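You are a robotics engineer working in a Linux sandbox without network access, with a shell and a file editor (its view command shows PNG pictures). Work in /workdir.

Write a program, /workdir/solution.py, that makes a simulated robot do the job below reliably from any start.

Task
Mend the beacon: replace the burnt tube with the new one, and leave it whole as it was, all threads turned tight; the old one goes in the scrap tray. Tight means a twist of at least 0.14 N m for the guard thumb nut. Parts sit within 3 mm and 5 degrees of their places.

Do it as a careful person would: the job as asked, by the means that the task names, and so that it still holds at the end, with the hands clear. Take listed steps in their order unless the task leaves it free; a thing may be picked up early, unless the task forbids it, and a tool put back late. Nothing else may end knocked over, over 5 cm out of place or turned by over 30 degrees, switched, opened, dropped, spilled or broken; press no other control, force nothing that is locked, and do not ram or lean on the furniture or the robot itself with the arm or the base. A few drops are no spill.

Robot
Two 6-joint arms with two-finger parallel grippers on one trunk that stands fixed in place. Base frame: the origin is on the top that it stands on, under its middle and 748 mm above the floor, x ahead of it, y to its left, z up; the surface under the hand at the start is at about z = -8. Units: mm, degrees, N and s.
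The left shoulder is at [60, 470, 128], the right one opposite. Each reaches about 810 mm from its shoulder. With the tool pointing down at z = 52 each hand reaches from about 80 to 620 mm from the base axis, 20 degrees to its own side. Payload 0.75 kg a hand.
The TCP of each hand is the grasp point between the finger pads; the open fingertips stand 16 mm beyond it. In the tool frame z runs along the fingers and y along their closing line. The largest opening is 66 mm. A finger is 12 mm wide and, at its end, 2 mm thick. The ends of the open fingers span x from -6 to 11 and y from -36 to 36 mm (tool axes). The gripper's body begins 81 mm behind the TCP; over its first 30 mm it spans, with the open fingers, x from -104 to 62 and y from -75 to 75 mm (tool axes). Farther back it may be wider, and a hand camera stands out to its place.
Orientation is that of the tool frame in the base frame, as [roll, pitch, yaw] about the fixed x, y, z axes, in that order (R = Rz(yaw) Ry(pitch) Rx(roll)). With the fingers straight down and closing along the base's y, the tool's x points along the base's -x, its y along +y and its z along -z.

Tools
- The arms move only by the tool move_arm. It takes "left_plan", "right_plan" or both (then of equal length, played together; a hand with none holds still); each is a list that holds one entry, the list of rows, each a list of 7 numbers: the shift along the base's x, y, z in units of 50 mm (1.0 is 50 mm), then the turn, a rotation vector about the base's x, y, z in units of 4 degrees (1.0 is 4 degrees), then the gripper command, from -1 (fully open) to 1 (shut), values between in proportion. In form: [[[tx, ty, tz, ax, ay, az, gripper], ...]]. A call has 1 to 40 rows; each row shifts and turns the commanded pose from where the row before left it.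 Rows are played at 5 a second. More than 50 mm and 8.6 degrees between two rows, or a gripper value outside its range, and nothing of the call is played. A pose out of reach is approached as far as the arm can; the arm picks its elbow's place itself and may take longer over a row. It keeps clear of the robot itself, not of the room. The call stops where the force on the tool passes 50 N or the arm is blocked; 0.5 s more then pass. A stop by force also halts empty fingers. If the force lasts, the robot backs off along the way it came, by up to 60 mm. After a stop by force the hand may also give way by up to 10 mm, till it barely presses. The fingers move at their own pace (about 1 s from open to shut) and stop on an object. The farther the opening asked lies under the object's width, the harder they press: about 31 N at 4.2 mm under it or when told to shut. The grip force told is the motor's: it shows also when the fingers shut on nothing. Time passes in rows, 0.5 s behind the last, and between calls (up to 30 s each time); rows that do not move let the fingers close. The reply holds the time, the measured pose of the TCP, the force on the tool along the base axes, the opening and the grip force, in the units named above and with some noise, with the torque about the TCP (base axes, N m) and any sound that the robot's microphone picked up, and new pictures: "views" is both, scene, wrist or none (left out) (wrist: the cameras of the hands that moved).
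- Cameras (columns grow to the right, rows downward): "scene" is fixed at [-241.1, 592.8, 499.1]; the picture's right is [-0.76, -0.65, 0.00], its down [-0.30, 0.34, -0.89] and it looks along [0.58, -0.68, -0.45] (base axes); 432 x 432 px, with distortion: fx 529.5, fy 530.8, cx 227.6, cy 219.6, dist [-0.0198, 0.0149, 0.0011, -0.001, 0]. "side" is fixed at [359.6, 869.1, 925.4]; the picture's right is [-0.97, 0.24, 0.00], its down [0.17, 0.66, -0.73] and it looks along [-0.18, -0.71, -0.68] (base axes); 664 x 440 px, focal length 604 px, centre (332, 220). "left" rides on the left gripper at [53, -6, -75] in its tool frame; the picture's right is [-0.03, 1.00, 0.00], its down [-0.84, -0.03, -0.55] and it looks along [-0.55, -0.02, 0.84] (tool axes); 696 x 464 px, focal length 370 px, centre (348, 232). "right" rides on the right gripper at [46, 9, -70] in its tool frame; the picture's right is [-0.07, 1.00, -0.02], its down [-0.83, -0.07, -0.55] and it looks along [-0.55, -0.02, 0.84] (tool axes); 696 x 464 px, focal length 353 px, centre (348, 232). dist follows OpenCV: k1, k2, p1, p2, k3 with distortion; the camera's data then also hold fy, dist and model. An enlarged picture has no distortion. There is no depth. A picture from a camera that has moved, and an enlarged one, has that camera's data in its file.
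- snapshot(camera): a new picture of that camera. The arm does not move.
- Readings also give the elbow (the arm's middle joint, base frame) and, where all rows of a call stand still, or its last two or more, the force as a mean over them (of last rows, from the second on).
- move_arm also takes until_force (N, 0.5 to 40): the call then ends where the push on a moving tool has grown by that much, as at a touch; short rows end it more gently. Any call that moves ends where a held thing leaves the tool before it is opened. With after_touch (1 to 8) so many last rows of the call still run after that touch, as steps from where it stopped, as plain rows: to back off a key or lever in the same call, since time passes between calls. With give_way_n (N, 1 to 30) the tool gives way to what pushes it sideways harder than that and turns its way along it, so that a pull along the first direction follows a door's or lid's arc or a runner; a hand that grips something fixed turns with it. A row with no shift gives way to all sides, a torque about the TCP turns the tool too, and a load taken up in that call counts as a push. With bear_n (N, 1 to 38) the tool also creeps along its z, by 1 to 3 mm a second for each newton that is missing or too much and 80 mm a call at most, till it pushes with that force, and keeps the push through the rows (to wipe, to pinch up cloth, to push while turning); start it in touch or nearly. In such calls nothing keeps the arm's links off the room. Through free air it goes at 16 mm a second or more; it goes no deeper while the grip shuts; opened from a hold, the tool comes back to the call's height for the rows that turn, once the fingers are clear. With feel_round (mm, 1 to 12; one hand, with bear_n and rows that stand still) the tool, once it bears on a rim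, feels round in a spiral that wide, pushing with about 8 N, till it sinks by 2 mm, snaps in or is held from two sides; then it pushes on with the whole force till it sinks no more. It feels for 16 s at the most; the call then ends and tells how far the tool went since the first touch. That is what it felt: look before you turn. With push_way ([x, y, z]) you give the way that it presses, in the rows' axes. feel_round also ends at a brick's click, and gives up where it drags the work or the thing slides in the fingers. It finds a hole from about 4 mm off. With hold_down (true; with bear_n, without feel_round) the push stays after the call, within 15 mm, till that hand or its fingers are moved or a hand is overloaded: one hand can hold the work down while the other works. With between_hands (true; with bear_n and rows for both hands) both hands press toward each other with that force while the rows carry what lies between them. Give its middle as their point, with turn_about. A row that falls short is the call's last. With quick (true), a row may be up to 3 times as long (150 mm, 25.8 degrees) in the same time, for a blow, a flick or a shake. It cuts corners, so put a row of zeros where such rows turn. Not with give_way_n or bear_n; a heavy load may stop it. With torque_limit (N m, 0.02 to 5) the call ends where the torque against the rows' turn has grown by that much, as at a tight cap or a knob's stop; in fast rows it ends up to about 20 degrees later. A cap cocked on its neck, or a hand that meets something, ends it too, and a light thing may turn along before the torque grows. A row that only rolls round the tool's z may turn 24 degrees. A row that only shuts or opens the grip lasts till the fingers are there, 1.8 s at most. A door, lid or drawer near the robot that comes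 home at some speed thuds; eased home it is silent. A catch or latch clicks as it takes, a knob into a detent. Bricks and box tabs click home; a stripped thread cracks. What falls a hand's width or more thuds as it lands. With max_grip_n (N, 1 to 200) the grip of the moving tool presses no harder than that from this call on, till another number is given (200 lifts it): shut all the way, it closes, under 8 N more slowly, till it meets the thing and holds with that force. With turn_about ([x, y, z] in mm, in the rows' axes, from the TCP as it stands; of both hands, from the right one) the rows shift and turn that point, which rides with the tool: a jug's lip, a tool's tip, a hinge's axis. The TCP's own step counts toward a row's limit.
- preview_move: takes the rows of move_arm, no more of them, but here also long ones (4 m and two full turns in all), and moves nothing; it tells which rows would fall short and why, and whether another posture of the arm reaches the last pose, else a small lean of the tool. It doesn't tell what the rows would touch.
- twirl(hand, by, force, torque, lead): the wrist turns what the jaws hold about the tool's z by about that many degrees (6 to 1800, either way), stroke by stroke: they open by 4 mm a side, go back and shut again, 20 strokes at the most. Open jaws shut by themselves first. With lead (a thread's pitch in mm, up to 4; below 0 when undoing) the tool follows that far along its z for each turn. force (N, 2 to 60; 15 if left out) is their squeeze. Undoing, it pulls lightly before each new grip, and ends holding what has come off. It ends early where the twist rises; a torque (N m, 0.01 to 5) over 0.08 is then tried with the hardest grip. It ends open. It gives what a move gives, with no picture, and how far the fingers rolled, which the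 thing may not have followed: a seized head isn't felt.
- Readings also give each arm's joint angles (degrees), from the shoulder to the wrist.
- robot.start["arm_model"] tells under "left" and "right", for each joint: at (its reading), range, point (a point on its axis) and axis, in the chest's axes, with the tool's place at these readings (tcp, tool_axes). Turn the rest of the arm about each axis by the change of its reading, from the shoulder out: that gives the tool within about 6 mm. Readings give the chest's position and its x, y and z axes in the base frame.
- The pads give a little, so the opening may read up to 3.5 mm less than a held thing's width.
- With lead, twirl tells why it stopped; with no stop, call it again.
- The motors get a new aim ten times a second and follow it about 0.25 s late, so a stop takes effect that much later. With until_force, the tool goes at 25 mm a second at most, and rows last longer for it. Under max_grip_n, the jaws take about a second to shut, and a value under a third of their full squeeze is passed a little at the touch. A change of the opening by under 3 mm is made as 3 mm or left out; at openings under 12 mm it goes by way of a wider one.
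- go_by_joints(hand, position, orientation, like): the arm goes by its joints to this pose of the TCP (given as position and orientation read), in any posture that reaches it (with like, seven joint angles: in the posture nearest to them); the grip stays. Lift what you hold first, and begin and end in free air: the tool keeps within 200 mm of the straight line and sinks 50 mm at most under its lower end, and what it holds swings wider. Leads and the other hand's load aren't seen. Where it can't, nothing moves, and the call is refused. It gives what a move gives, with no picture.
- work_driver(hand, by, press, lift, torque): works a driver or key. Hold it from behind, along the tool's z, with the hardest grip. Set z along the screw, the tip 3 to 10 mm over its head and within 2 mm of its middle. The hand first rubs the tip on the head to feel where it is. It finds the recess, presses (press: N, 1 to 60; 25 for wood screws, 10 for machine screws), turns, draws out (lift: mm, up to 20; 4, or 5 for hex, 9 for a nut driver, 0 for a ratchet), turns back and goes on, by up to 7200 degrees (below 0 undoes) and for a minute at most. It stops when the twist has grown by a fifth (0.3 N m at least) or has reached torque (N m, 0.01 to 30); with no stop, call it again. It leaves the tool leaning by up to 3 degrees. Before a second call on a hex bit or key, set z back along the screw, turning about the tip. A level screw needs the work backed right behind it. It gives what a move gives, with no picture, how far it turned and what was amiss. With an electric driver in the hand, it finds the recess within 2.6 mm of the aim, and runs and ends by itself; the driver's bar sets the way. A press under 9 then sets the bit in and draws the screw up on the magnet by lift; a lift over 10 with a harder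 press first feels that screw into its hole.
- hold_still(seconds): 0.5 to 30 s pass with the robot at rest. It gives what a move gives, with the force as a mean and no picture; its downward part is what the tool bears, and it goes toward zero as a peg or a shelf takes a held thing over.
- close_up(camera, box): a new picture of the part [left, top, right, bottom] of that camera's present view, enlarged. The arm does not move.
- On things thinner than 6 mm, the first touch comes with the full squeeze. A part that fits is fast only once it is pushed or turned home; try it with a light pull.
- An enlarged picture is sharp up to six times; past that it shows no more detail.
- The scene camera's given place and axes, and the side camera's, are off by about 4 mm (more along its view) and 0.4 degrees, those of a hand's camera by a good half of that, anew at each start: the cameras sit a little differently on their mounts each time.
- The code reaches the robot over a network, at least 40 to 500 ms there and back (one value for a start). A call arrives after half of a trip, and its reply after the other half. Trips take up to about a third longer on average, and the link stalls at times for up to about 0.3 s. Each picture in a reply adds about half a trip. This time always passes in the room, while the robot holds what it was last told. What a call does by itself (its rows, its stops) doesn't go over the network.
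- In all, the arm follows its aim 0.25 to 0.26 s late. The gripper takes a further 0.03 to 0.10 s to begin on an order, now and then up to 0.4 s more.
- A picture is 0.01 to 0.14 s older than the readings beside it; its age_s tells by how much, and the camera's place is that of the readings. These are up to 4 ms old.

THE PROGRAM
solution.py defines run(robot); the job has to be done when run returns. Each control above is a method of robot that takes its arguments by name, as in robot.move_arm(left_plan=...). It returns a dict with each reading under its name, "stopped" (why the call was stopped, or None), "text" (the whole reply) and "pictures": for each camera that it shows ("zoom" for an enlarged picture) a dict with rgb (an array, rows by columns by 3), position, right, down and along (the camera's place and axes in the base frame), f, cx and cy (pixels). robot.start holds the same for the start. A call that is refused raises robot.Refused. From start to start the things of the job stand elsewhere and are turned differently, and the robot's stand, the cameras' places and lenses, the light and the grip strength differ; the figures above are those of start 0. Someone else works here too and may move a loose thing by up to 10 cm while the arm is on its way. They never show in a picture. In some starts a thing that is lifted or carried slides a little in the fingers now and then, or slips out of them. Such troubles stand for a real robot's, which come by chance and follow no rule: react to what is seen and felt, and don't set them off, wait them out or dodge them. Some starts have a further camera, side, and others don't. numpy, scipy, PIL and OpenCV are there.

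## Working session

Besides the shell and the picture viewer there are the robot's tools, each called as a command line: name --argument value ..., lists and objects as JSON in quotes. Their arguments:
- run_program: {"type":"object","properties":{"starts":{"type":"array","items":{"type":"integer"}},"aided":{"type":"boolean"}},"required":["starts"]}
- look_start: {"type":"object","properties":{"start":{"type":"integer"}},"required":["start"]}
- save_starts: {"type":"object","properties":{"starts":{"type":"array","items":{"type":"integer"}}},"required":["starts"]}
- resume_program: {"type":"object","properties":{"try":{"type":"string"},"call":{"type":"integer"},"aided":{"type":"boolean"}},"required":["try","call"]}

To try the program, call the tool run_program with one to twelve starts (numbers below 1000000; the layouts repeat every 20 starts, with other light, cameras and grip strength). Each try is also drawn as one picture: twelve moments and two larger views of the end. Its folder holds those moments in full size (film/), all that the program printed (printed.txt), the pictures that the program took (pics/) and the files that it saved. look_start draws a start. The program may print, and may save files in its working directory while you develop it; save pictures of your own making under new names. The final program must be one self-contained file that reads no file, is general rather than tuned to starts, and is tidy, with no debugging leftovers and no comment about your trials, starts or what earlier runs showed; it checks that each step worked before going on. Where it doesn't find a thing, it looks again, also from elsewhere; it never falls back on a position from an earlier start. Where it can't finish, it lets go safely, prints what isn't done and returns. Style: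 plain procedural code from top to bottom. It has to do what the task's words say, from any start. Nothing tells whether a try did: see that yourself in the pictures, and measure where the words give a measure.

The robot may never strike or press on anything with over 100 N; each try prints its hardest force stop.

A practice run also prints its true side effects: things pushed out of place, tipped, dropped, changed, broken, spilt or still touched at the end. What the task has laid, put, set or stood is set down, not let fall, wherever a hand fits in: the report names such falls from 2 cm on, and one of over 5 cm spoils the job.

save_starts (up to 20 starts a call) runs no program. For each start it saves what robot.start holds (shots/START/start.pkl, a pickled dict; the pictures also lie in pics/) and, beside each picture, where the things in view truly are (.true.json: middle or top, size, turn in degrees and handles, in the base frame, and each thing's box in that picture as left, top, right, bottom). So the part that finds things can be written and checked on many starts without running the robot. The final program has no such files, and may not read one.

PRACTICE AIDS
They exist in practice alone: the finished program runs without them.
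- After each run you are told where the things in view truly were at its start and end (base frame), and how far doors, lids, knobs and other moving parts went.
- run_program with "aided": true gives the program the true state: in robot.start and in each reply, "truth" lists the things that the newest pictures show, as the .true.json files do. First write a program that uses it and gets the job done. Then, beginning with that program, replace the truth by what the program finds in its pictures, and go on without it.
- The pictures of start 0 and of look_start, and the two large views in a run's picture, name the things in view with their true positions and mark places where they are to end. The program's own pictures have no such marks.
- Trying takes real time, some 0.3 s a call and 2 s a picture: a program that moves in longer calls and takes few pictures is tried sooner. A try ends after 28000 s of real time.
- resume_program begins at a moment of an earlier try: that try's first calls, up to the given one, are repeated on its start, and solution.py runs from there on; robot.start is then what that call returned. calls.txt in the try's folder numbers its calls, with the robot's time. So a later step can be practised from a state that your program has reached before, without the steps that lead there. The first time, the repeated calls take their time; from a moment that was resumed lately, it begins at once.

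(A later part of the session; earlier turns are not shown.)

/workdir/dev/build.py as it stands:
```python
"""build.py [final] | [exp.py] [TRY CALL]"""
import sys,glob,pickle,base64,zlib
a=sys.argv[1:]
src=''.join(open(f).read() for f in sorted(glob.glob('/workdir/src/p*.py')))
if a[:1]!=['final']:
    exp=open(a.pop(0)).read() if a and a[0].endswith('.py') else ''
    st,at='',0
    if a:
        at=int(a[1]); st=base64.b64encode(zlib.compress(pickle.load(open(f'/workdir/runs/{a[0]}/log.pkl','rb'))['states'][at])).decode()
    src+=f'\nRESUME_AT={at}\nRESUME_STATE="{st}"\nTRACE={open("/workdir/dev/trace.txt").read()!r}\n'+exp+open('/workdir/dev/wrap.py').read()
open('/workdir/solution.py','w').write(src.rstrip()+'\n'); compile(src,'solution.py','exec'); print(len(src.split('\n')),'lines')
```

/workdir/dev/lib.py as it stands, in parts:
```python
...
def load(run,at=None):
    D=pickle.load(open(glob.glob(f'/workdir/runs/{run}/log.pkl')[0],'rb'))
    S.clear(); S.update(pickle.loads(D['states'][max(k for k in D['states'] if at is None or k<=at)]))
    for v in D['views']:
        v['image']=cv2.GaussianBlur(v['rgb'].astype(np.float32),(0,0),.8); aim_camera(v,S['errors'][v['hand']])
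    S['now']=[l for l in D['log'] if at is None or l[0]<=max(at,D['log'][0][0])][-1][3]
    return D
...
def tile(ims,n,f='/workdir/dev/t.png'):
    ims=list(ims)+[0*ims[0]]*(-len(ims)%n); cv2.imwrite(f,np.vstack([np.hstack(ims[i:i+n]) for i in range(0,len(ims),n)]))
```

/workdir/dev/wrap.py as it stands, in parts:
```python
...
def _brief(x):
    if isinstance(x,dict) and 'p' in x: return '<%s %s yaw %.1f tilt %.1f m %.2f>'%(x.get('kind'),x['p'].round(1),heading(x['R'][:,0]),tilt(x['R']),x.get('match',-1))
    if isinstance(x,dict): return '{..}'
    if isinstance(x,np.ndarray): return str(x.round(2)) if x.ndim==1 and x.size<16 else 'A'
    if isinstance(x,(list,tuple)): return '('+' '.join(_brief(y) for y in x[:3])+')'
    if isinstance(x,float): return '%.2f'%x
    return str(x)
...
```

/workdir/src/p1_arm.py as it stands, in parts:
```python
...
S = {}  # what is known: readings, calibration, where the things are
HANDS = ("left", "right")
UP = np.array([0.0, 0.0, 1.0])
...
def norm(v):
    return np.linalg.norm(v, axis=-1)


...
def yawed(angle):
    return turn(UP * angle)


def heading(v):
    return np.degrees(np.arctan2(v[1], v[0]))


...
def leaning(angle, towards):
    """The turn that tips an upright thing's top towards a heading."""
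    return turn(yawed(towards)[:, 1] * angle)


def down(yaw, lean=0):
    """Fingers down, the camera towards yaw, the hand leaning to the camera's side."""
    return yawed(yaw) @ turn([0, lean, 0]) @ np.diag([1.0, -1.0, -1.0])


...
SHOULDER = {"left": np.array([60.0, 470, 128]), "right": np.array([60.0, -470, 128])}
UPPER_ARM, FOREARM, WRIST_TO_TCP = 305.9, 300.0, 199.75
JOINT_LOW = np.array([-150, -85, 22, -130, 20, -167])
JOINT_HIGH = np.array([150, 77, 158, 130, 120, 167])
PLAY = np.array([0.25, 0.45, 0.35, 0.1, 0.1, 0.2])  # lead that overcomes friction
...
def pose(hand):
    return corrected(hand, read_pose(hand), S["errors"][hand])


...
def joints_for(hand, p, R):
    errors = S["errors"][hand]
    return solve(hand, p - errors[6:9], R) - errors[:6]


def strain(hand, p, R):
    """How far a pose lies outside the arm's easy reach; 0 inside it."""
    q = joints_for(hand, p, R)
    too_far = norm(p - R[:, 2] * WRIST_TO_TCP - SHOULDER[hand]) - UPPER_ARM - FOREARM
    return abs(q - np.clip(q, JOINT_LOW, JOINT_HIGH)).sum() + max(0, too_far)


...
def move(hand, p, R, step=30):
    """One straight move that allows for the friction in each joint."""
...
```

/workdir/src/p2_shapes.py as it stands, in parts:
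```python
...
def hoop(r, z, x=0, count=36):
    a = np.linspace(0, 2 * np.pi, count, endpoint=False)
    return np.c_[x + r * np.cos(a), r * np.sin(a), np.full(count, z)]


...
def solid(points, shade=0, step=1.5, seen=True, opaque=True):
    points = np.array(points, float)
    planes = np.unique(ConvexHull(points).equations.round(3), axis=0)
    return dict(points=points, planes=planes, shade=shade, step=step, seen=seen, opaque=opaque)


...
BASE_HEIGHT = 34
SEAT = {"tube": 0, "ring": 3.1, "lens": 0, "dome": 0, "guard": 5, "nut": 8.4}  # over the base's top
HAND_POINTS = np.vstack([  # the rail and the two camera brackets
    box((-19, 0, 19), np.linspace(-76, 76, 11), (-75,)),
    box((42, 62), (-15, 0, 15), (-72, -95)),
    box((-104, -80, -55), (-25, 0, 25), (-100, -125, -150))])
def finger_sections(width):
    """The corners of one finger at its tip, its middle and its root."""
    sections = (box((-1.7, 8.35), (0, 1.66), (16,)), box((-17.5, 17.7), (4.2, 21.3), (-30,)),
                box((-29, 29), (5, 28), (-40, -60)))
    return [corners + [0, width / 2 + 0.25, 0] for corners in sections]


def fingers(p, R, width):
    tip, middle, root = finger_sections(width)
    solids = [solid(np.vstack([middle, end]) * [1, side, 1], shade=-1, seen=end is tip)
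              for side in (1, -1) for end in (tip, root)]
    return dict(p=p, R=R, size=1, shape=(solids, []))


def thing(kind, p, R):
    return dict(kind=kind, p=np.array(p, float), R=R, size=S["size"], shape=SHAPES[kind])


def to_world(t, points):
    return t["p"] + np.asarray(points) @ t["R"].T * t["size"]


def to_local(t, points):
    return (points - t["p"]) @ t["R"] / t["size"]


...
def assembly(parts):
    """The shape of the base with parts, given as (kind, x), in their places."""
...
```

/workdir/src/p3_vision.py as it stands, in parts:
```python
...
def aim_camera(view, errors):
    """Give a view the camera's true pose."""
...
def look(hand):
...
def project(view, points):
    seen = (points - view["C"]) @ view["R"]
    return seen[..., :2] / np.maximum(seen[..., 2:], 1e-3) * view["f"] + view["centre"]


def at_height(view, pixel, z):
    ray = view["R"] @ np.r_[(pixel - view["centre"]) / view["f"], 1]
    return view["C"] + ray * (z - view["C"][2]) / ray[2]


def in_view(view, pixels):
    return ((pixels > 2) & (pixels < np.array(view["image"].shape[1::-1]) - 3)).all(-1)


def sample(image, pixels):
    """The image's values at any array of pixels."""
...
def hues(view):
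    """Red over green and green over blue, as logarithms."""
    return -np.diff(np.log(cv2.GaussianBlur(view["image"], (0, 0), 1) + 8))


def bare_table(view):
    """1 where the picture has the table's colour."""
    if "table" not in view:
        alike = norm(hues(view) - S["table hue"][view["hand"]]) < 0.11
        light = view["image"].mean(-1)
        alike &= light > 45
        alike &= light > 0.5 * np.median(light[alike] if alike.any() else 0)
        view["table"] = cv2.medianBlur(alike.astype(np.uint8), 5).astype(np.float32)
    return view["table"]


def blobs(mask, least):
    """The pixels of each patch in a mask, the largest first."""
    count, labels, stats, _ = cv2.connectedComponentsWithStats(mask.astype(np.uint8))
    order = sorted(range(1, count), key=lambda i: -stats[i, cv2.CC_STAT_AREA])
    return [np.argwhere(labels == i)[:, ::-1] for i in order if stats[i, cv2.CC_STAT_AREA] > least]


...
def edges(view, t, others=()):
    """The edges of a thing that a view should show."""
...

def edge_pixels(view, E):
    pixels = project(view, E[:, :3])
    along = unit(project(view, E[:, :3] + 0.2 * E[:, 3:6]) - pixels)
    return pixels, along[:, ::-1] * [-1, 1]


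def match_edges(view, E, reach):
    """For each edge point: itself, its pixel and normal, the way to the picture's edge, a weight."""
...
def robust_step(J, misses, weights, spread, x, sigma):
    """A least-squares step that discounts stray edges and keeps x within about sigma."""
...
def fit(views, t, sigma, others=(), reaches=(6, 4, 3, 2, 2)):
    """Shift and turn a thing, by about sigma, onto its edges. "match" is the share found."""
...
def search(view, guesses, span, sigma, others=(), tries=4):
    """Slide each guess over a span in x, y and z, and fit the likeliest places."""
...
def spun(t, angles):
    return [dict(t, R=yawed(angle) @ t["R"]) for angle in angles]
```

```bash
cd /workdir; python - <<'E'
import re
s=open('src/p1_arm.py').read()
s=s.replace("JOINT_LOW = np.array([-150, -85, 22, -130, 20, -167])\nJOINT_HIGH = np.array([150, 77, 158, 130, 120, 167])",
"""JOINT_LOW = {"left": [-150, -20, 22, -130, 20, -167],
             "right": [-150, -3, 22, -130, 20, -167]}  # a wall stands behind the right arm
JOINT_HIGH = [150, 77, 158, 130, 120, 167]""").replace("np.clip(q, JOINT_LOW,","np.clip(q, JOINT_LOW[hand],")
open('src/p1_arm.py','w').write(s)
s=open('src/p3_vision.py').read()
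s=s.replace('< 0.11','< 0.085')
open('src/p3_vision.py','w').write(s)
E
cat > src/p4_table.py <<'E'

# --------------------------------------------------- the table and its map

CELL = 5
GRID = np.stack(np.meshgrid(np.arange(-200, 700, CELL), np.arange(-650, 700, CELL), 0.0,
                            indexing="ij"), -1)[:, :, 0]
HOME = {"left": np.array([330.0, 380, 330]), "right": np.array([310.0, -330, 330])}


def table_height():
    return S["base"]["p"][2] - BASE_HEIGHT * S["size"]


def cells(points):
    index = np.round((points[..., :2] - GRID[0, 0, :2]) / CELL).astype(int)
    return np.clip(index, 0, np.array(GRID.shape[:2]) - 1)


def footprint(points):
    """The cells under a convex body."""
    rim = cv2.convexHull(cells(points)[:, ::-1].astype(np.int32))
    return cv2.fillConvexPoly(np.zeros(GRID.shape[:2], np.uint8), rim, 1) > 0


def carve(views):
    """For each cell, the least height from which the bare table was seen behind it."""
    heights = np.full(GRID.shape[:2], 300.0)
    for view in views:
        for z in range(0, 300, 12):
            pixels = project(view, GRID + UP * (table_height() + z))
            empty = in_view(view, pixels) & (sample(bare_table(view), pixels) > 0.9)
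            heights[empty] = np.minimum(heights[empty], z)
    return heights


def height_map(but=()):
    """How high things stand over the table, leaving out those named."""
    heights = S["fixed"].copy()
    x, y = GRID[..., 0], GRID[..., 1]
    heights[np.hypot(x, y) < 60] = 110  # the mast's foot
    heights[(x < 25) & (abs(y) < 30)] = 600  # and its pole
    for name, t in S["things"].items():
        for s in t["shape"][0] if name not in but else ():
            points = to_world(t, s["points"])
            under = footprint(points)
            heights[under] = np.maximum(heights[under], points[:, 2].max() - table_height())
    return heights


def hand_points(p, R, width):
    """Points all over the hand, but for its fingertips."""
    tip, middle, root = finger_sections(width)
    finger = np.vstack([(3 * tip + middle) / 4, (tip + middle) / 2, middle, root])
    return p + np.vstack([finger, finger * [1, -1, 1], HAND_POINTS]) @ R.T


def crowding(heights, p, R, width):
    """0 where the hand has room to spare, growing as it comes near things or into them."""
    points = hand_points(p, R, width)
    total = 0
    for spread, weight in ((0, 1), (8, 0.3), (18, 0.05)):
        near = (points + hoop(spread, 0, count=6)[:, None]).reshape(-1, 3)
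        depth = heights[tuple(cells(near).T)] + table_height() + 5 - near[:, 2]
        total += weight * np.clip(depth.max(), 0, 20)
    return total


def survey():
    """Look over the whole table from above with both hands."""
    for hand in HANDS:
        p, R = pose(hand)
        move(hand, [p[0] - 20, p[1], 330], R)
    views = []
    for hand, side in zip(HANDS, (1, -1)):
        for x, y, lean in ((320, 200, 10), (210, 110, 10), (90, 100, 0), (90, 170, 22), (220, 240, 15)):
            move(hand, [x, side * y, 330], down(180, -lean), 45)
            views.append(look(hand))
        move(hand, HOME[hand], down(180), 45)
        views.append(look(hand))
        seen = np.vstack([hues(v)[v["image"].mean(-1) > 60] for v in views if v["hand"] == hand])
        counts = ndimage.gaussian_filter(np.histogram2d(*seen.T, 100, [[-1, 1], [-1, 1]])[0], 1)
        common = np.argwhere((counts == ndimage.maximum_filter(counts, 7)) & (counts > 0.2 * counts.max()))
        S["table hue"][hand] = min(common, key=sum) / 50 - 0.99  # the bluest common colour
    return views


def find_beacon(views):
    """The base of the whole beacon, found by its amber dome."""
    found = []
    for view in views:
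        hue = hues(view)
        amber = (hue[..., 0] > 0.3) & (hue[..., 1] > 0.7)
        for blob in blobs(ndimage.binary_closing(amber, iterations=4), 400)[:3]:
            whole = dict(thing("base", at_height(view, blob.mean(0), 75) - UP * 45, np.eye(3)),
                         shape=assembly(S["parts"]))
            t = search(view, spun(whole, range(-180, 0, 9)), [20, 20, 0], [9, 9, 15, 3, 3, 5], [view["fingers"]])
            shown = in_view(view, project(view, edges(view, t, [view["fingers"]])[:, :3])).sum()
            found.append(dict(t, hand=view["hand"], match=t["match"] * (shown / len(edges(view, t))) ** 0.5))
    return max(found, key=lambda t: t["match"], default=dict(match=0))


def carved_without(views, things):
    heights = carve(views)
    for t in things:
        points = np.vstack([to_world(t, s["points"]) for s in t["shape"][0]])
        heights[ndimage.distance_transform_edt(~footprint(points)) * CELL < 18] = 0
    return ndimage.grey_opening(heights, size=2)

E
cat > dev/t3.py <<'E'
exec(open('dev/lib.py').read())
ims=[];ms=[]
for s in (1,2,3,10,14,16):
    D=load(f'016_start{s}'); views=D['views']; S['table hue']={}; S['parts']=[('dome',0),('guard',0),('nut',60),('nut',-60)]; S['things']={}
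    for hand in HANDS:
        seen = np.vstack([hues(v)[v["image"].mean(-1) > 60] for v in views if v["hand"] == hand])
        counts = ndimage.gaussian_filter(np.histogram2d(*seen.T, 100, [[-1, 1], [-1, 1]])[0], 1)
        common = np.argwhere((counts == ndimage.maximum_filter(counts, 7)) & (counts > 0.2 * counts.max()))
        S["table hue"][hand] = min(common, key=sum) / 50 - 0.99
    t0=time.time(); print(s,[ (round(t['match'],2),t['p'].round().tolist(),round(heading(t['R'][:,0]))) for t in [find_beacon([v]) for v in views] if t['match']],time.time()-t0)
    S['base']=b=find_beacon(views); t0=time.time(); H=carve(views); print(time.time()-t0)
    ims.append(cv2.resize(cv2.applyColorMap((H/300*255).astype(np.uint8)[::-1,::-1],cv2.COLORMAP_JET),None,fx=2,fy=2,interpolation=0))
    for v in (views[1],views[4],views[7]): ms.append(cv2.resize((v['rgb']*(1-.6*bare_table(v)[...,None]*[1,0,1])).astype(np.uint8)[...,::-1],(540//2,360//2)))
tile(ims,3); tile(ms,6,'dev/t2.png'); cv2.imwrite('dev/t.png',np.vstack([cv2.imread('dev/t.png'),cv2.imread('dev/t2.png')]))
E
python dev/t3.py | sed 's/np.float64//g'
```

```text
1 [((0.5), [220.0, -49.0, 28.0], -60), ((0.54), [217.0, -48.0, 24.0], -59), ((0.47), [206.0, -33.0, 28.0], -62), ((0.77), [211.0, -45.0, 13.0], -59), ((0.48), [202.0, -55.0, 21.0], -60), ((0.46), [202.0, -20.0, 37.0], -61)] 2.520847797393799
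0.9306869506835938
2 [((0.21), [449.0, 544.0, 29.0], -20), ((0.22), [160.0, 194.0, 28.0], -98), ((0.76), [156.0, 198.0, 12.0], -97), ((0.79), [152.0, 192.0, 15.0], -97), ((0.36), [153.0, 204.0, 37.0], -97), ((0.13), [494.0, 661.0, 34.0], 179), ((0.52), [175.0, 196.0, 20.0], -93)] 5.319601058959961
1.0345063209533691
3 [((0.78), [242.0, 11.0, 26.0], -76), ((0.68), [246.0, 9.0, 27.0], -76), ((0.7), [240.0, 11.0, 22.0], -76), ((0.48), [245.0, 8.0, 22.0], -75), ((0.72), [244.0, 14.0, 26.0], -75), ((0.61), [242.0, 20.0, 29.0], -75), ((0.6), [245.0, 12.0, 25.0], -75)] 3.636037588119507
1.0098652839660645
10 [((0.34), [279.0, 89.0, 30.0], -116), ((0.73), [267.0, 95.0, 45.0], -123), ((0.77), [266.0, 95.0, 37.0], -122), ((0.5), [258.0, 101.0, 34.0], -123), ((0.47), [263.0, 89.0, 38.0], -124), ((0.43), [281.0, 113.0, 42.0], -119)] 3.218979597091675
1.0242419242858887
14 [((0.33), [288.0, 169.0, 34.0], -93), ((0.68), [274.0, 174.0, 40.0], -94), ((0.59), [266.0, 184.0, 34.0], -94), ((0.67), [268.0, 191.0, 33.0], -95), ((0.48), [286.0, 166.0, 36.0], -92), ((0.37), [311.0, 157.0, 31.0], -90)] 4.20604681968689
1.033196210861206
16 [((0.73), [225.0, 97.0, 24.0], -47), ((0.78), [223.0, 95.0, 24.0], -48), ((0.63), [230.0, 96.0, 23.0], -47), ((0.55), [219.0, 127.0, 19.0], -45), ((0.58), [220.0, 133.0, 24.0], -46)] 2.61381196975708
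1.0986018180847168
```

View /workdir/dev/t.png

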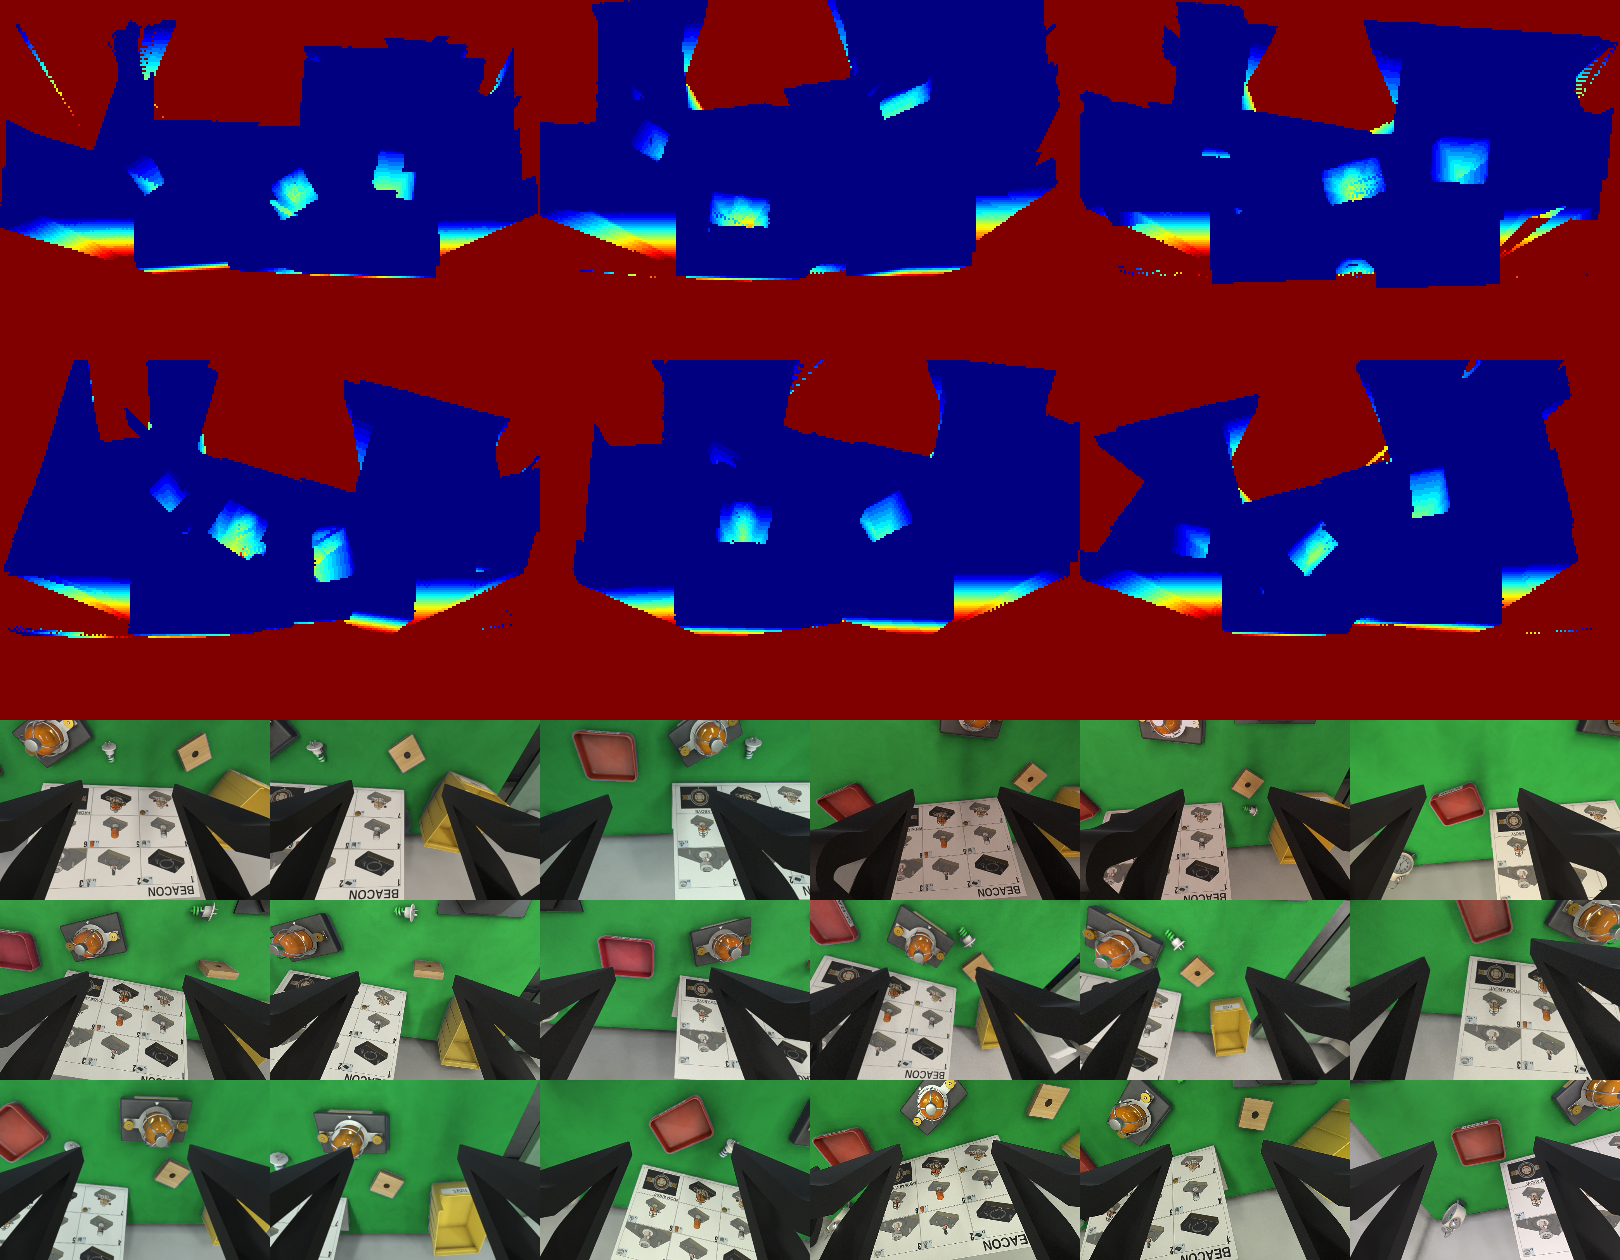

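```bash
cd /workdir; cat > src/p4_table.py <<'E'

# --------------------------------------------------- the table and its map

CELL = 5
GRID = np.stack(np.meshgrid(np.arange(-200, 700, CELL), np.arange(-650, 700, CELL), 0.0,
                            indexing="ij"), -1)[:, :, 0]
HOME = {"left": np.array([330.0, 380, 330]), "right": np.array([310.0, -330, 330])}


def table_height():
    return S["base"]["p"][2] - BASE_HEIGHT * S["size"]


def cells(points):
    index = np.round((points[..., :2] - GRID[0, 0, :2]) / CELL).astype(int)
    return np.clip(index, 0, np.array(GRID.shape[:2]) - 1)


def body(t):
    return to_world(t, np.vstack([s["points"] for s in t["shape"][0]]))


def footprint(points):
    """The cells under a convex body."""
    rim = cv2.convexHull(cells(points)[:, ::-1].astype(np.int32))
    return cv2.fillConvexPoly(np.zeros(GRID.shape[:2], np.uint8), rim, 1) > 0


def distance_from(mask):
    return ndimage.distance_transform_edt(~mask) * CELL


def carve(views):
    """Map the heights of all that is not known by name: what hides the bare table is solid."""
    heights = np.full(GRID.shape[:2], 300.0)
    paper = np.zeros(GRID.shape[:2])
    for view in views:
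        for z in range(288, -1, -12):
            pixels = project(view, GRID + UP * (table_height() + z))
            empty = in_view(view, pixels) & (sample(bare_table(view), pixels) > 0.9)
            heights[empty] = np.minimum(heights[empty], z)
        vote = (view["image"].mean(-1) > 60) * np.where(plain(view), 1, -1)
        paper += in_view(view, pixels) * sample(vote.astype(np.float32), pixels)
    depth = np.zeros(GRID.shape[1])
    for i in range(cells(np.array([150, 0]))[0], len(GRID)):  # the leaflet leans back from its foot
        depth = (depth + CELL) * (heights[i] > 0)
        heights[i] = np.minimum(heights[i], np.where(paper[i] > 0, 20, 140) + 1.6 * depth)
    heights = ndimage.median_filter(heights, 3)
    heights[(GRID[..., 0] < 30) & (abs(GRID[..., 1]) < 350)] = 0  # open air behind the table
    for t in S["things"].values():
        heights[distance_from(footprint(body(t))) < 18] = 0
    S["fixed"] = heights


def height_map(but=()):
    """How high things stand over the table, leaving out those named."""
    heights = S["fixed"].copy()
    x, y = GRID[..., 0], GRID[..., 1]
    heights[np.hypot(x, y) < 60] = 110  # the mast's foot
    heights[(x < 25) & (abs(y) < 30)] = 600  # and its pole
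    for name, t in S["things"].items():
        for s in t["shape"][0] if name not in but else ():
            points = to_world(t, s["points"])
            under = footprint(points)
            heights[under] = np.maximum(heights[under], points[:, 2].max() - table_height())
    return heights


def hand_points(p, R, width):
    """Points all over the hand, but for its fingertips."""
    tip, middle, root = finger_sections(width)
    finger = np.vstack([(3 * tip + middle) / 4, (tip + middle) / 2, middle, root])
    return p + np.vstack([finger, finger * [1, -1, 1], HAND_POINTS]) @ R.T


def crowding(heights, p, R, width):
    """0 where the hand has room to spare, growing as it comes near things or into them."""
    points = hand_points(p, R, width)
    total = 0
    for spread, weight in ((0, 1), (8, 0.3), (18, 0.05)):
        near = (points + hoop(spread, 0, count=6)[:, None]).reshape(-1, 3)
        depth = heights[tuple(cells(near).T)] + table_height() + 5 - near[:, 2]
        total += weight * np.clip(depth.max(), 0, 20)
    return total


def facing(target, R, distance):
    """Where the TCP has to be for its camera to show a target clear of the fingers."""
    return target - R @ (np.array([50, 0, -73]) + distance * np.array([-0.36, 0, 0.93]))


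def survey():
    """Look over the whole table from above with both hands."""
    for hand in HANDS:
        p, R = pose(hand)
        move(hand, [p[0] - 20, p[1], 330], R)
    views = []
    for hand, side in zip(HANDS, (1, -1)):
        for x, y, lean in ((320, 200, 10), (210, 110, 10), (90, 100, 0), (90, 170, 22), (220, 240, 15)):
            move(hand, [x, side * y, 330], down(180, -lean), 45)
            views.append(look(hand))
        move(hand, HOME[hand], down(180), 45)
        views.append(look(hand))
        seen = np.vstack([hues(v)[v["image"].mean(-1) > 60] for v in views if v["hand"] == hand])
        counts = ndimage.gaussian_filter(np.histogram2d(*seen.T, 100, [[-1, 1], [-1, 1]])[0], 1)
        common = np.argwhere((counts == ndimage.maximum_filter(counts, 7)) & (counts > 0.2 * counts.max()))
        S["table hue"][hand] = min(common, key=sum) / 50 - 0.99  # the bluest common colour
    return views


# ------------------------------------------------------------- calibration

def whole_beacon(p, R):
    return dict(thing("base", p, R), shape=assembly(S["fitted"]))


def sight_beacon(views):
    """Find the whole beacon by its amber dome; give the views that agree on it, each with its fit."""
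    found = []
    for view in views:
        hue = hues(view)
        amber = ndimage.binary_closing((hue[..., 0] > 0.3) & (hue[..., 1] > 0.7), iterations=4)
        for blob in blobs(amber, 400)[:3]:
            guess = whole_beacon(at_height(view, blob.mean(0), 75) - UP * 45, np.eye(3))
            t = search(view, spun(guess, range(-180, 0, 9)), [20, 20, 0], [9, 9, 15, 3, 3, 5],
                       [view["fingers"]])
            if t["match"] > 0.5 and shown(view, t) > 0.4:
                found.append((view, t))
    if not found:
        return []
    best = max(found, key=lambda pair: pair[1]["match"] * shown(*pair))[1]
    found = [(view, t if t["R"][:, 0] @ best["R"][:, 0] > 0 else dict(t, R=t["R"] @ yawed(180)))
             for view, t in found]
    return [(view, t) for view, t in found
            if norm(t["p"] - best["p"]) < 90 and t["R"][:, 0] @ best["R"][:, 0] > 0.97]


def calibrate(sightings):
    """Find both arms' errors, and the beacon's place and size, from views of it and of the fingers."""
    def unpack(x):
        base = dict(whole_beacon(x[30:33], yawed(x[33])), size=1 + x[34])
        return dict(left=x[:15], right=x[15:30]), base

    def misses(x, pairs):
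        errors, base = unpack(x)
        result = []
        for view, on_base, points, targets, normals, _ in pairs:
            aim_camera(view, errors[view["hand"]])
            pixels = project(view, to_world(base if on_base else view["fingers"], points))
            result.append(((targets - pixels) * normals).sum(1))
        return np.concatenate(result)

    arm_sigma = [1.5, 1.5, 1.5, 3, 3, 3, 1, 1, 1, 2.2, 2.2, 2.2, 0.2, 0.2, 0.2]
    sigma = np.array(arm_sigma * 2 + [1e4, 1e4, 1e4, 1e4, 0.03])
    x = np.r_[np.zeros(30), sightings[-1][1]["p"], heading(sightings[-1][1]["R"][:, 0]), 0]
    fits = [(view, True, dict(t)) for view, t in sightings]
    for view in S["finger views"]:
        fits.append((view, False, fit([dict(view, fingers=NOTHING)], view["fingers"], [3, 3, 3, 0, 0, 0],
                                      reaches=(14, 10, 6, 4, 3, 2))))
    for reach, spreads in ((3, (50, 10, 3, 1)), (3, (1, 1)), (2, (0.7, 0.7))):
        pairs = []
        for view, on_base, t in fits:
            E = edges(view, t, [view["fingers"]] * on_base)
            points, pixels, normals, way, weights = match_edges(view, E, reach)
            pairs.append((view, on_base, to_local(t, points), pixels + normals * way[:, None], normals, weights))
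        weights = np.concatenate([pair[-1] for pair in pairs])
        for spread in spreads:
            now = misses(x, pairs)
            J = np.array([now - misses(x + nudge, pairs) for nudge in np.eye(len(x)) / 1000]).T * 1000
            x += robust_step(J, now, weights * max(spread, 1) ** 2, spread, x, sigma)
        left = misses(x, pairs)
        errors, base = unpack(x)
        fits = [(view, on_base, base if on_base else view["fingers"]) for view, on_base, _ in fits]
    S.update(errors=errors, size=base["size"], base=base)
    S["things"]["base"] = base
    return np.mean(abs(left[weights > 0]) < 1)


def close_sightings(hand, count):
    """See the beacon from near by, in postures as unlike one another as there is room for."""
    heights, target = height_map(), S["base"]["p"] + UP * 20
    home = heading(SHOULDER[hand] - target)
    turns = [leaning(lean, home + side) @ down(yaw) for lean in (0, 15, 30, 45)
             for side in (-60, -30, 0, 30, 60) for yaw in home + np.arange(-100, 101, 25)]
    poses = [(facing(target, R, distance), R) for R in turns for distance in (215, 270)]
    poses = [(p, R) for p, R in poses if p[2] > target[2] + 125
             and strain(hand, p, R) == 0 and crowding(heights, p, R, 66) == 0]
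    postures = np.array([joints_for(hand, *pair) for pair in poses]).reshape(-1, 6) * [1, 2, 2, 1.5, 1.5, 0.6]
    chosen = [postures[:, 1].argmax()] if poses else []
    while 0 < len(chosen) < count:
        chosen.append(norm(postures[:, None] - postures[chosen]).min(1).argmax())
    sightings = []
    for i in sorted(set(chosen), key=lambda i: postures[i, 5]):
        if not sightings:
            move(hand, (poses[i][0] + HOME[hand] * [1, 1, 1.3]) / 2, down(180), 45)
        move(hand, *poses[i], 40)
        view = look(hand)
        t = search(view, [S["base"]], [20, 20, 0], [9, 9, 9, 3, 3, 3], [view["fingers"]])
        sightings.append((view, t))
    move(hand, (pose(hand)[0] + HOME[hand] * [1, 1, 1.3]) / 2, down(180), 45)
    move(hand, HOME[hand], down(180), 45)
    return [(view, t) for view, t in sightings if t["match"] > 0.45]


def take_bearings():
    """Survey the table, calibrate the arms on the beacon and give the views."""
    views = survey()
    sightings = sight_beacon(views)
    if not sightings:
        views = survey()
        sightings = sight_beacon(views)
    if not sightings:
        raise RuntimeError("the beacon was not found")
    S["finger views"] = views[2::3]
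    calibrate(sightings)
    carve([aim_camera(view, S["errors"][view["hand"]]) for view in views])
    sightings = [(view, S["base"]) for view, _ in sightings]
    S["main"] = min(HANDS, key=lambda hand: norm(SHOULDER[hand] - S["base"]["p"]))
    for hand in HANDS:
        closer = close_sightings(hand, 6 if hand == S["main"] else 4)
        sightings += closer
        views += [view for view, _ in closer]
    if calibrate(sightings) < 0.6:
        raise RuntimeError("the views of the beacon do not agree")
    arrow = [sum(sample(view["image"], project(view, to_world(S["base"], [0, y, 0]))).sum()
                 for view, _ in sightings) for y in (-43.5, 43.5)]
    if arrow[1] > arrow[0]:  # the base's -y is the side with the white arrow
        S["base"]["R"] = S["base"]["R"] @ yawed(180)
    return [aim_camera(view, S["errors"][view["hand"]]) for view in views]

E
python - <<'E'
s=open('/workdir/src/p3_vision.py').read()
s=s.replace('''def blobs(''','''def plain(view):
    """Where the picture is white or grey."""
    return norm(hues(view) - S["table hue"][view["hand"]] - [0.16, 0.14]) < 0.13


def blobs(''')
s=s.replace('''def edge_pixels(''','''def shown(view, t):
    """The share of a thing's edges that is in the picture and clear of the fingers."""
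    pixels = project(view, edges(view, t, [view["fingers"]])[:, :3])
    return in_view(view, pixels).sum() / max(len(edges(view, t)), 1)


def edge_pixels(''')
open('/workdir/src/p3_vision.py','w').write(s)
s=open('/workdir/src/p2_shapes.py').read()
s=s.replace('''HAND_POINTS =''','''NOTHING = dict(p=np.zeros(3), R=np.eye(3), size=1, shape=([], []))
HAND_POINTS =''')
open('/workdir/src/p2_shapes.py','w').write(s)
E
echo "calibrate take_bearings" > dev/trace.txt
cat > dev/e_survey.py <<'E'
def experiment(robot):
    S.update(robot=robot,now=robot.start,size=1.0,errors={h:np.zeros(15) for h in HANDS},lead={h:np.zeros(6) for h in HANDS},width={h:66 for h in HANDS},things={},fitted=[('dome',0),('guard',0),('nut',60),('nut',-60)])
    S['table hue']={}
    carve(take_bearings()); S.pop('finger views')
    print(S['errors'],S['size'],_brief(S['base']),table_height(),_TRUTH['beacon base'],[l[3]['stopped'] for l in _LOG if l[3]['stopped']])
E
python dev/build.py dev/e_survey.py
```

```text
866 lines
```

run_program --starts '[1,2,14,17]' --aided true

```text
start 1: the program ran to its end; ended at 74 s after 52 calls; force stops 0; side effects: none; picture: runs/017_start1/film.png
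truly, at the start (base frame, mm): beacon base middle [228.0, -30.0, 27.0], turned -59.0 degrees; new tube middle [269.0, 99.0, 14.0], turned -37.0 degrees; amber dome middle [228.0, -30.0, 69.0], turned -59.0 degrees; wire guard middle [228.0, -30.0, 82.0], turned -59.0 degrees; guard thumb nut middle [199.0, 20.0, 46.0], turned -59.0 degrees; guard thumb nut middle [258.0, -80.0, 46.0], turned -59.0 degrees; scrap top [277.0, -273.0, 3.0], turned -95.0 degrees; leaflet middle [478.0, 108.0, 141.0], turned -92.0 degrees; alarm clock middle [495.0, -515.0, 72.0], turned -116.0 degrees; scrap tray middle [277.0, -273.0, 16.0], turned -95.0 degrees; spare tube holder middle [266.0, 338.0, 9.0], turned -55.0 degrees
truly, at the end (base frame, mm): beacon base middle [228.0, -30.0, 27.0], turned -59.0 degrees; new tube middle [269.0, 99.0, 14.0], turned -37.0 degrees; amber dome middle [228.0, -30.0, 69.0], turned -59.0 degrees; wire guard middle [228.0, -30.0, 82.0], turned -59.0 degrees; guard thumb nut middle [199.0, 20.0, 46.0], turned -59.0 degrees; guard thumb nut middle [258.0, -80.0, 46.0], turned -59.0 degrees; scrap top [277.0, -273.0, 3.0], turned -95.0 degrees; scrap tray middle [277.0, -273.0, 16.0], turned -95.0 degrees; spare tube holder middle [266.0, 338.0, 9.0], turned -55.0 degrees; fuse bin middle [444.0, 512.0, 64.0], turned -108.0 degrees; alarm clock middle [495.0, -515.0, 72.0], turned -116.0 degrees; leaflet middle [478.0, 108.0, 141.0], turned -92.0 degrees
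[26 22s]   calibrate((({..} <base [220.8 -48.9  28.1] yaw -58.9 tilt 2.3 m 0.76>) ({..} <base [206.5 -32.4  28.9] yaw -59.1 tilt 1.9 m 0.66>) ({..} <base [211.  -44.   14.2] yaw -59.5 tilt 4.0 m 0.77>))) -> 0.79
[52 74s]   calibrate((({..} <base [229.6 -28.5  28.2] yaw -58.6 tilt 0.0 m -1.00>) ({..} <base [229.6 -28.5  28.2] yaw -58.6 tilt 0.0 m -1.00>) ({..} <base [229.6 -28.5  28.2] yaw -58.6 tilt 0.0 m -1.00>))) -> 0.71
[52 74s]   take_bearings() -> ({..} {..} {..})
{'left': array([ 0.14,  0.2 ,  0.3 ,  2.2 ,  0.59,  1.08,  0.05, -1.97,  0.37,  1.17,  2.56,  2.56, -0.09, -0.05, -0.2 ]), 'right': array([ 1.72,  0.67, -0.29, -4.39, -1.48, -0.29, -0.05,  1.97, -0.37, -0.51,  2.83,  3.23,  0.08, -0.12,  0.1 ])} 0.9697508169658295 <base [231.  -28.5  30.5] yaw -59.0 tilt 0.0 m -1.00> -2.4224797557302367 {'name': 'beacon base', 'centre': [228.0, -30.0, 27.0], 'size': [154.0, 98.0, 55.0], 'yaw': -59.0, 'tilt': 0, 'foot_top_z': [-1.0, 54.0]} []
[52 74s] MARK end
real 65.35983991622925 cpu 12.749806294

start 2: the program ran to its end; ended at 78 s after 52 calls; force stops 0; side effects: none; picture: runs/017_start2/film.png
truly, at the start (base frame, mm): beacon base middle [157.0, 206.0, 25.0], turned -96.0 degrees; new tube middle [436.0, 444.0, 13.0], turned -146.0 degrees; amber dome middle [157.0, 206.0, 67.0], turned -96.0 degrees; wire guard middle [157.0, 206.0, 80.0], turned -96.0 degrees; guard thumb nut middle [163.0, 263.0, 46.0], turned 36.0 degrees; guard thumb nut middle [152.0, 148.0, 46.0], turned 144.0 degrees; scrap top [406.0, -192.0, 2.0], turned -71.0 degrees; spare tube holder middle [334.0, 418.0, 7.0], turned -121.0 degrees; alarm clock middle [652.0, -440.0, 75.0], turned -127.0 degrees; scrap tray middle [406.0, -192.0, 17.0], turned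 -71.0 degrees; fuse bin middle [490.0, 631.0, 65.0], turned -90.0 degrees; leaflet middle [521.0, 130.0, 134.0], turned -86.0 degrees
truly, at the end (base frame, mm): beacon base middle [157.0, 206.0, 25.0], turned -96.0 degrees; new tube middle [436.0, 444.0, 13.0], turned -146.0 degrees; amber dome middle [157.0, 206.0, 67.0], turned -96.0 degrees; wire guard middle [157.0, 206.0, 80.0], turned -96.0 degrees; guard thumb nut middle [163.0, 263.0, 46.0], turned 36.0 degrees; guard thumb nut middle [152.0, 148.0, 46.0], turned 144.0 degrees; scrap top [406.0, -192.0, 2.0], turned -71.0 degrees; spare tube holder middle [334.0, 418.0, 7.0], turned -121.0 degrees; leaflet middle [521.0, 130.0, 134.0], turned -86.0 degrees; scrap tray middle [406.0, -192.0, 17.0], turned -71.0 degrees; fuse bin middle [490.0, 631.0, 65.0], turned -90.0 degrees
[26 22s]   calibrate((({..} <base [154.6 199.7  12.3] yaw -97.1 tilt 1.4 m 0.78>) ({..} <base [156.6 197.6  12. ] yaw -97.3 tilt 1.5 m 0.76>) ({..} <base [153.1 193.7  13. ] yaw -96.8 tilt 1.9 m 0.78>))) -> 0.78
[52 78s]   calibrate((({..} <base [156.1 211.3  39.7] yaw -94.4 tilt 0.0 m -1.00>) ({..} <base [156.1 211.3  39.7] yaw -94.4 tilt 0.0 m -1.00>) ({..} <base [156.1 211.3  39.7] yaw -94.4 tilt 0.0 m -1.00>))) -> 0.73
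[52 78s]   take_bearings() -> ({..} {..} {..})
{'left': array([ 0.36, -0.27,  0.34,  0.3 ,  1.27, -1.53,  0.  ,  3.17, -0.66,  1.48, -1.74, -2.29,  0.24, -0.33,  0.46]), 'right': array([-0.24, -1.22,  1.61,  3.99, -3.22,  2.01, -0.  , -3.17,  0.66,  0.25,  0.07, -0.36, -0.07,  0.05,  0.24])} 0.9697297295980435 <base [153.8 208.7  29.9] yaw -95.7 tilt 0.0 m -1.00> -3.1066657682975567 {'name': 'beacon base', 'centre': [157.0, 206.0, 25.0], 'size': [153.0, 97.0, 54.0], 'yaw': -96.0, 'tilt': 0, 'foot_top_z': [-2.0, 52.0]} []
[52 78s] MARK end
real 68.32947516441345 cpu 16.023647681

start 14: the program ran to its end; ended at 74 s after 52 calls; force stops 0; side effects: none; picture: runs/017_start14/film.png
truly, at the start (base frame, mm): beacon base middle [298.0, 183.0, 24.0], turned -96.0 degrees; new tube middle [369.0, -46.0, 11.0], turned -76.0 degrees; amber dome middle [299.0, 184.0, 69.0], turned -96.0 degrees; wire guard middle [298.0, 183.0, 83.0], turned -96.0 degrees; guard thumb nut middle [305.0, 244.0, 47.0], turned 127.0 degrees; guard thumb nut middle [291.0, 121.0, 45.0], turned -96.0 degrees; scrap top [305.0, -173.0, -2.0], turned -64.0 degrees; spare tube holder middle [478.0, 242.0, 5.0], turned -123.0 degrees; alarm clock middle [546.0, -604.0, 67.0], turned -112.0 degrees; scrap tray middle [305.0, -173.0, 11.0], turned -64.0 degrees
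truly, at the end (base frame, mm): beacon base middle [298.0, 183.0, 24.0], turned -96.0 degrees; new tube middle [369.0, -46.0, 11.0], turned -76.0 degrees; amber dome middle [299.0, 184.0, 69.0], turned -96.0 degrees; wire guard middle [298.0, 183.0, 83.0], turned -96.0 degrees; guard thumb nut middle [305.0, 244.0, 47.0], turned 127.0 degrees; guard thumb nut middle [291.0, 121.0, 45.0], turned -96.0 degrees; scrap top [305.0, -173.0, -2.0], turned -64.0 degrees; scrap tray middle [305.0, -173.0, 11.0], turned -64.0 degrees; spare tube holder middle [478.0, 242.0, 5.0], turned -123.0 degrees; leaflet middle [576.0, -124.0, 125.0], turned -103.0 degrees; fuse bin middle [613.0, 464.0, 56.0], turned -91.0 degrees
[26 21s]   calibrate((({..} <base [288.2 170.4  43. ] yaw -94.1 tilt 2.2 m 0.57>) ({..} <base [275.7 175.1  41.8] yaw -94.0 tilt 2.7 m 0.63>) ({..} <base [275.7 175.1  41.9] yaw -94.0 tilt 2.6 m 0.63>))) -> 0.72
[52 74s]   calibrate((({..} <base [301.5 189.2  29.3] yaw -95.5 tilt 0.0 m -1.00>) ({..} <base [301.5 189.2  29.3] yaw -95.5 tilt 0.0 m -1.00>) ({..} <base [301.5 189.2  29.3] yaw -95.5 tilt 0.0 m -1.00>))) -> 0.70
[52 74s]   take_bearings() -> ({..} {..} {..})
{'left': array([-1.76,  0.07, -0.05,  3.28,  0.42,  2.34, -0.06, -0.83,  0.  , -1.05, -0.25,  4.4 , -0.2 ,  0.01, -0.04]), 'right': array([-0.43, -0.43,  0.22,  0.51,  2.85,  1.84,  0.06,  0.83, -0.  ,  1.33,  2.66,  0.05,  0.07,  0.15, -0.2 ])} 1.0306929660265363 <base [293.3 181.2  29.9] yaw -97.1 tilt 0.0 m -1.00> -5.102686289714136 {'name': 'beacon base', 'centre': [298.0, 183.0, 24.0], 'size': [164.0, 104.0, 58.0], 'yaw': -96.0, 'tilt': 0, 'foot_top_z': [-5.0, 53.0]} []
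[52 74s] MARK end
real 65.09571695327759 cpu 14.009794097

start 17: the program ran to its end; ended at 87 s after 52 calls; force stops 0; side effects: none; picture: runs/017_start17/film.png
truly, at the start (base frame, mm): beacon base middle [252.0, -43.0, 23.0], turned -84.0 degrees; new tube middle [141.0, 142.0, 10.0], turned 124.0 degrees; amber dome middle [252.0, -43.0, 67.0], turned -84.0 degrees; wire guard middle [252.0, -43.0, 80.0], turned -84.0 degrees; guard thumb nut middle [246.0, 17.0, 46.0], turned -19.0 degrees; guard thumb nut middle [258.0, -102.0, 45.0], turned -142.0 degrees; scrap top [343.0, -207.0, -1.0], turned -78.0 degrees; leaflet middle [472.0, 129.0, 132.0], turned -87.0 degrees; scrap tray middle [343.0, -207.0, 12.0], turned -78.0 degrees; alarm clock middle [516.0, -434.0, 71.0], turned -66.0 degrees; spare tube holder middle [293.0, 387.0, 5.0], turned -80.0 degrees
truly, at the end (base frame, mm): beacon base middle [252.0, -43.0, 23.0], turned -84.0 degrees; new tube middle [141.0, 142.0, 10.0], turned 124.0 degrees; amber dome middle [252.0, -43.0, 67.0], turned -84.0 degrees; wire guard middle [252.0, -43.0, 80.0], turned -84.0 degrees; guard thumb nut middle [246.0, 17.0, 46.0], turned -19.0 degrees; guard thumb nut middle [258.0, -102.0, 45.0], turned -142.0 degrees; scrap top [343.0, -207.0, -1.0], turned -78.0 degrees; spare tube holder middle [293.0, 387.0, 5.0], turned -80.0 degrees; scrap tray middle [343.0, -207.0, 12.0], turned -78.0 degrees; alarm clock middle [516.0, -434.0, 71.0], turned -66.0 degrees; fuse bin middle [434.0, 599.0, 56.0], turned -57.0 degrees; leaflet middle [472.0, 129.0, 132.0], turned -87.0 degrees
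[26 27s]   calibrate((({..} <base [256.4 -41.9  26.7] yaw -84.0 tilt 1.5 m 0.74>) ({..} <base [258.2 -43.7  28.1] yaw -84.3 tilt 0.9 m 0.73>) ({..} <base [243.2 -35.5  31. ] yaw -82.7 tilt 2.3 m 0.64>))) -> 0.76
[52 87s]   calibrate((({..} <base [252.5 -45.1  28. ] yaw -84.2 tilt 0.0 m -1.00>) ({..} <base [252.5 -45.1  28. ] yaw -84.2 tilt 0.0 m -1.00>) ({..} <base [252.5 -45.1  28. ] yaw -84.2 tilt 0.0 m -1.00>))) -> 0.70
[52 87s]   take_bearings() -> ({..} {..} {..})
{'left': array([ 0.21, -0.24,  0.17, -0.68, -0.03, -0.01,  0.01, -0.04, -0.94, -0.73, -2.08, -1.58, -0.16,  0.07,  0.04]), 'right': array([ 0.2 ,  0.17,  0.29, -1.49,  0.1 ,  1.19, -0.01,  0.04,  0.94,  1.53,  3.68, -1.16,  0.5 , -0.28, -0.03])} 0.9992782152283036 <base [252.3 -44.1  29.5] yaw -84.2 tilt 0.0 m -1.00> -4.4387927901399316 {'name': 'beacon base', 'centre': [252.0, -43.0, 23.0], 'size': [159.0, 101.0, 57.0], 'yaw': -84.0, 'tilt': 0, 'foot_top_z': [-5.0, 51.0]} []
[52 87s] MARK end
real 72.58542323112488 cpu 16.612567834
```

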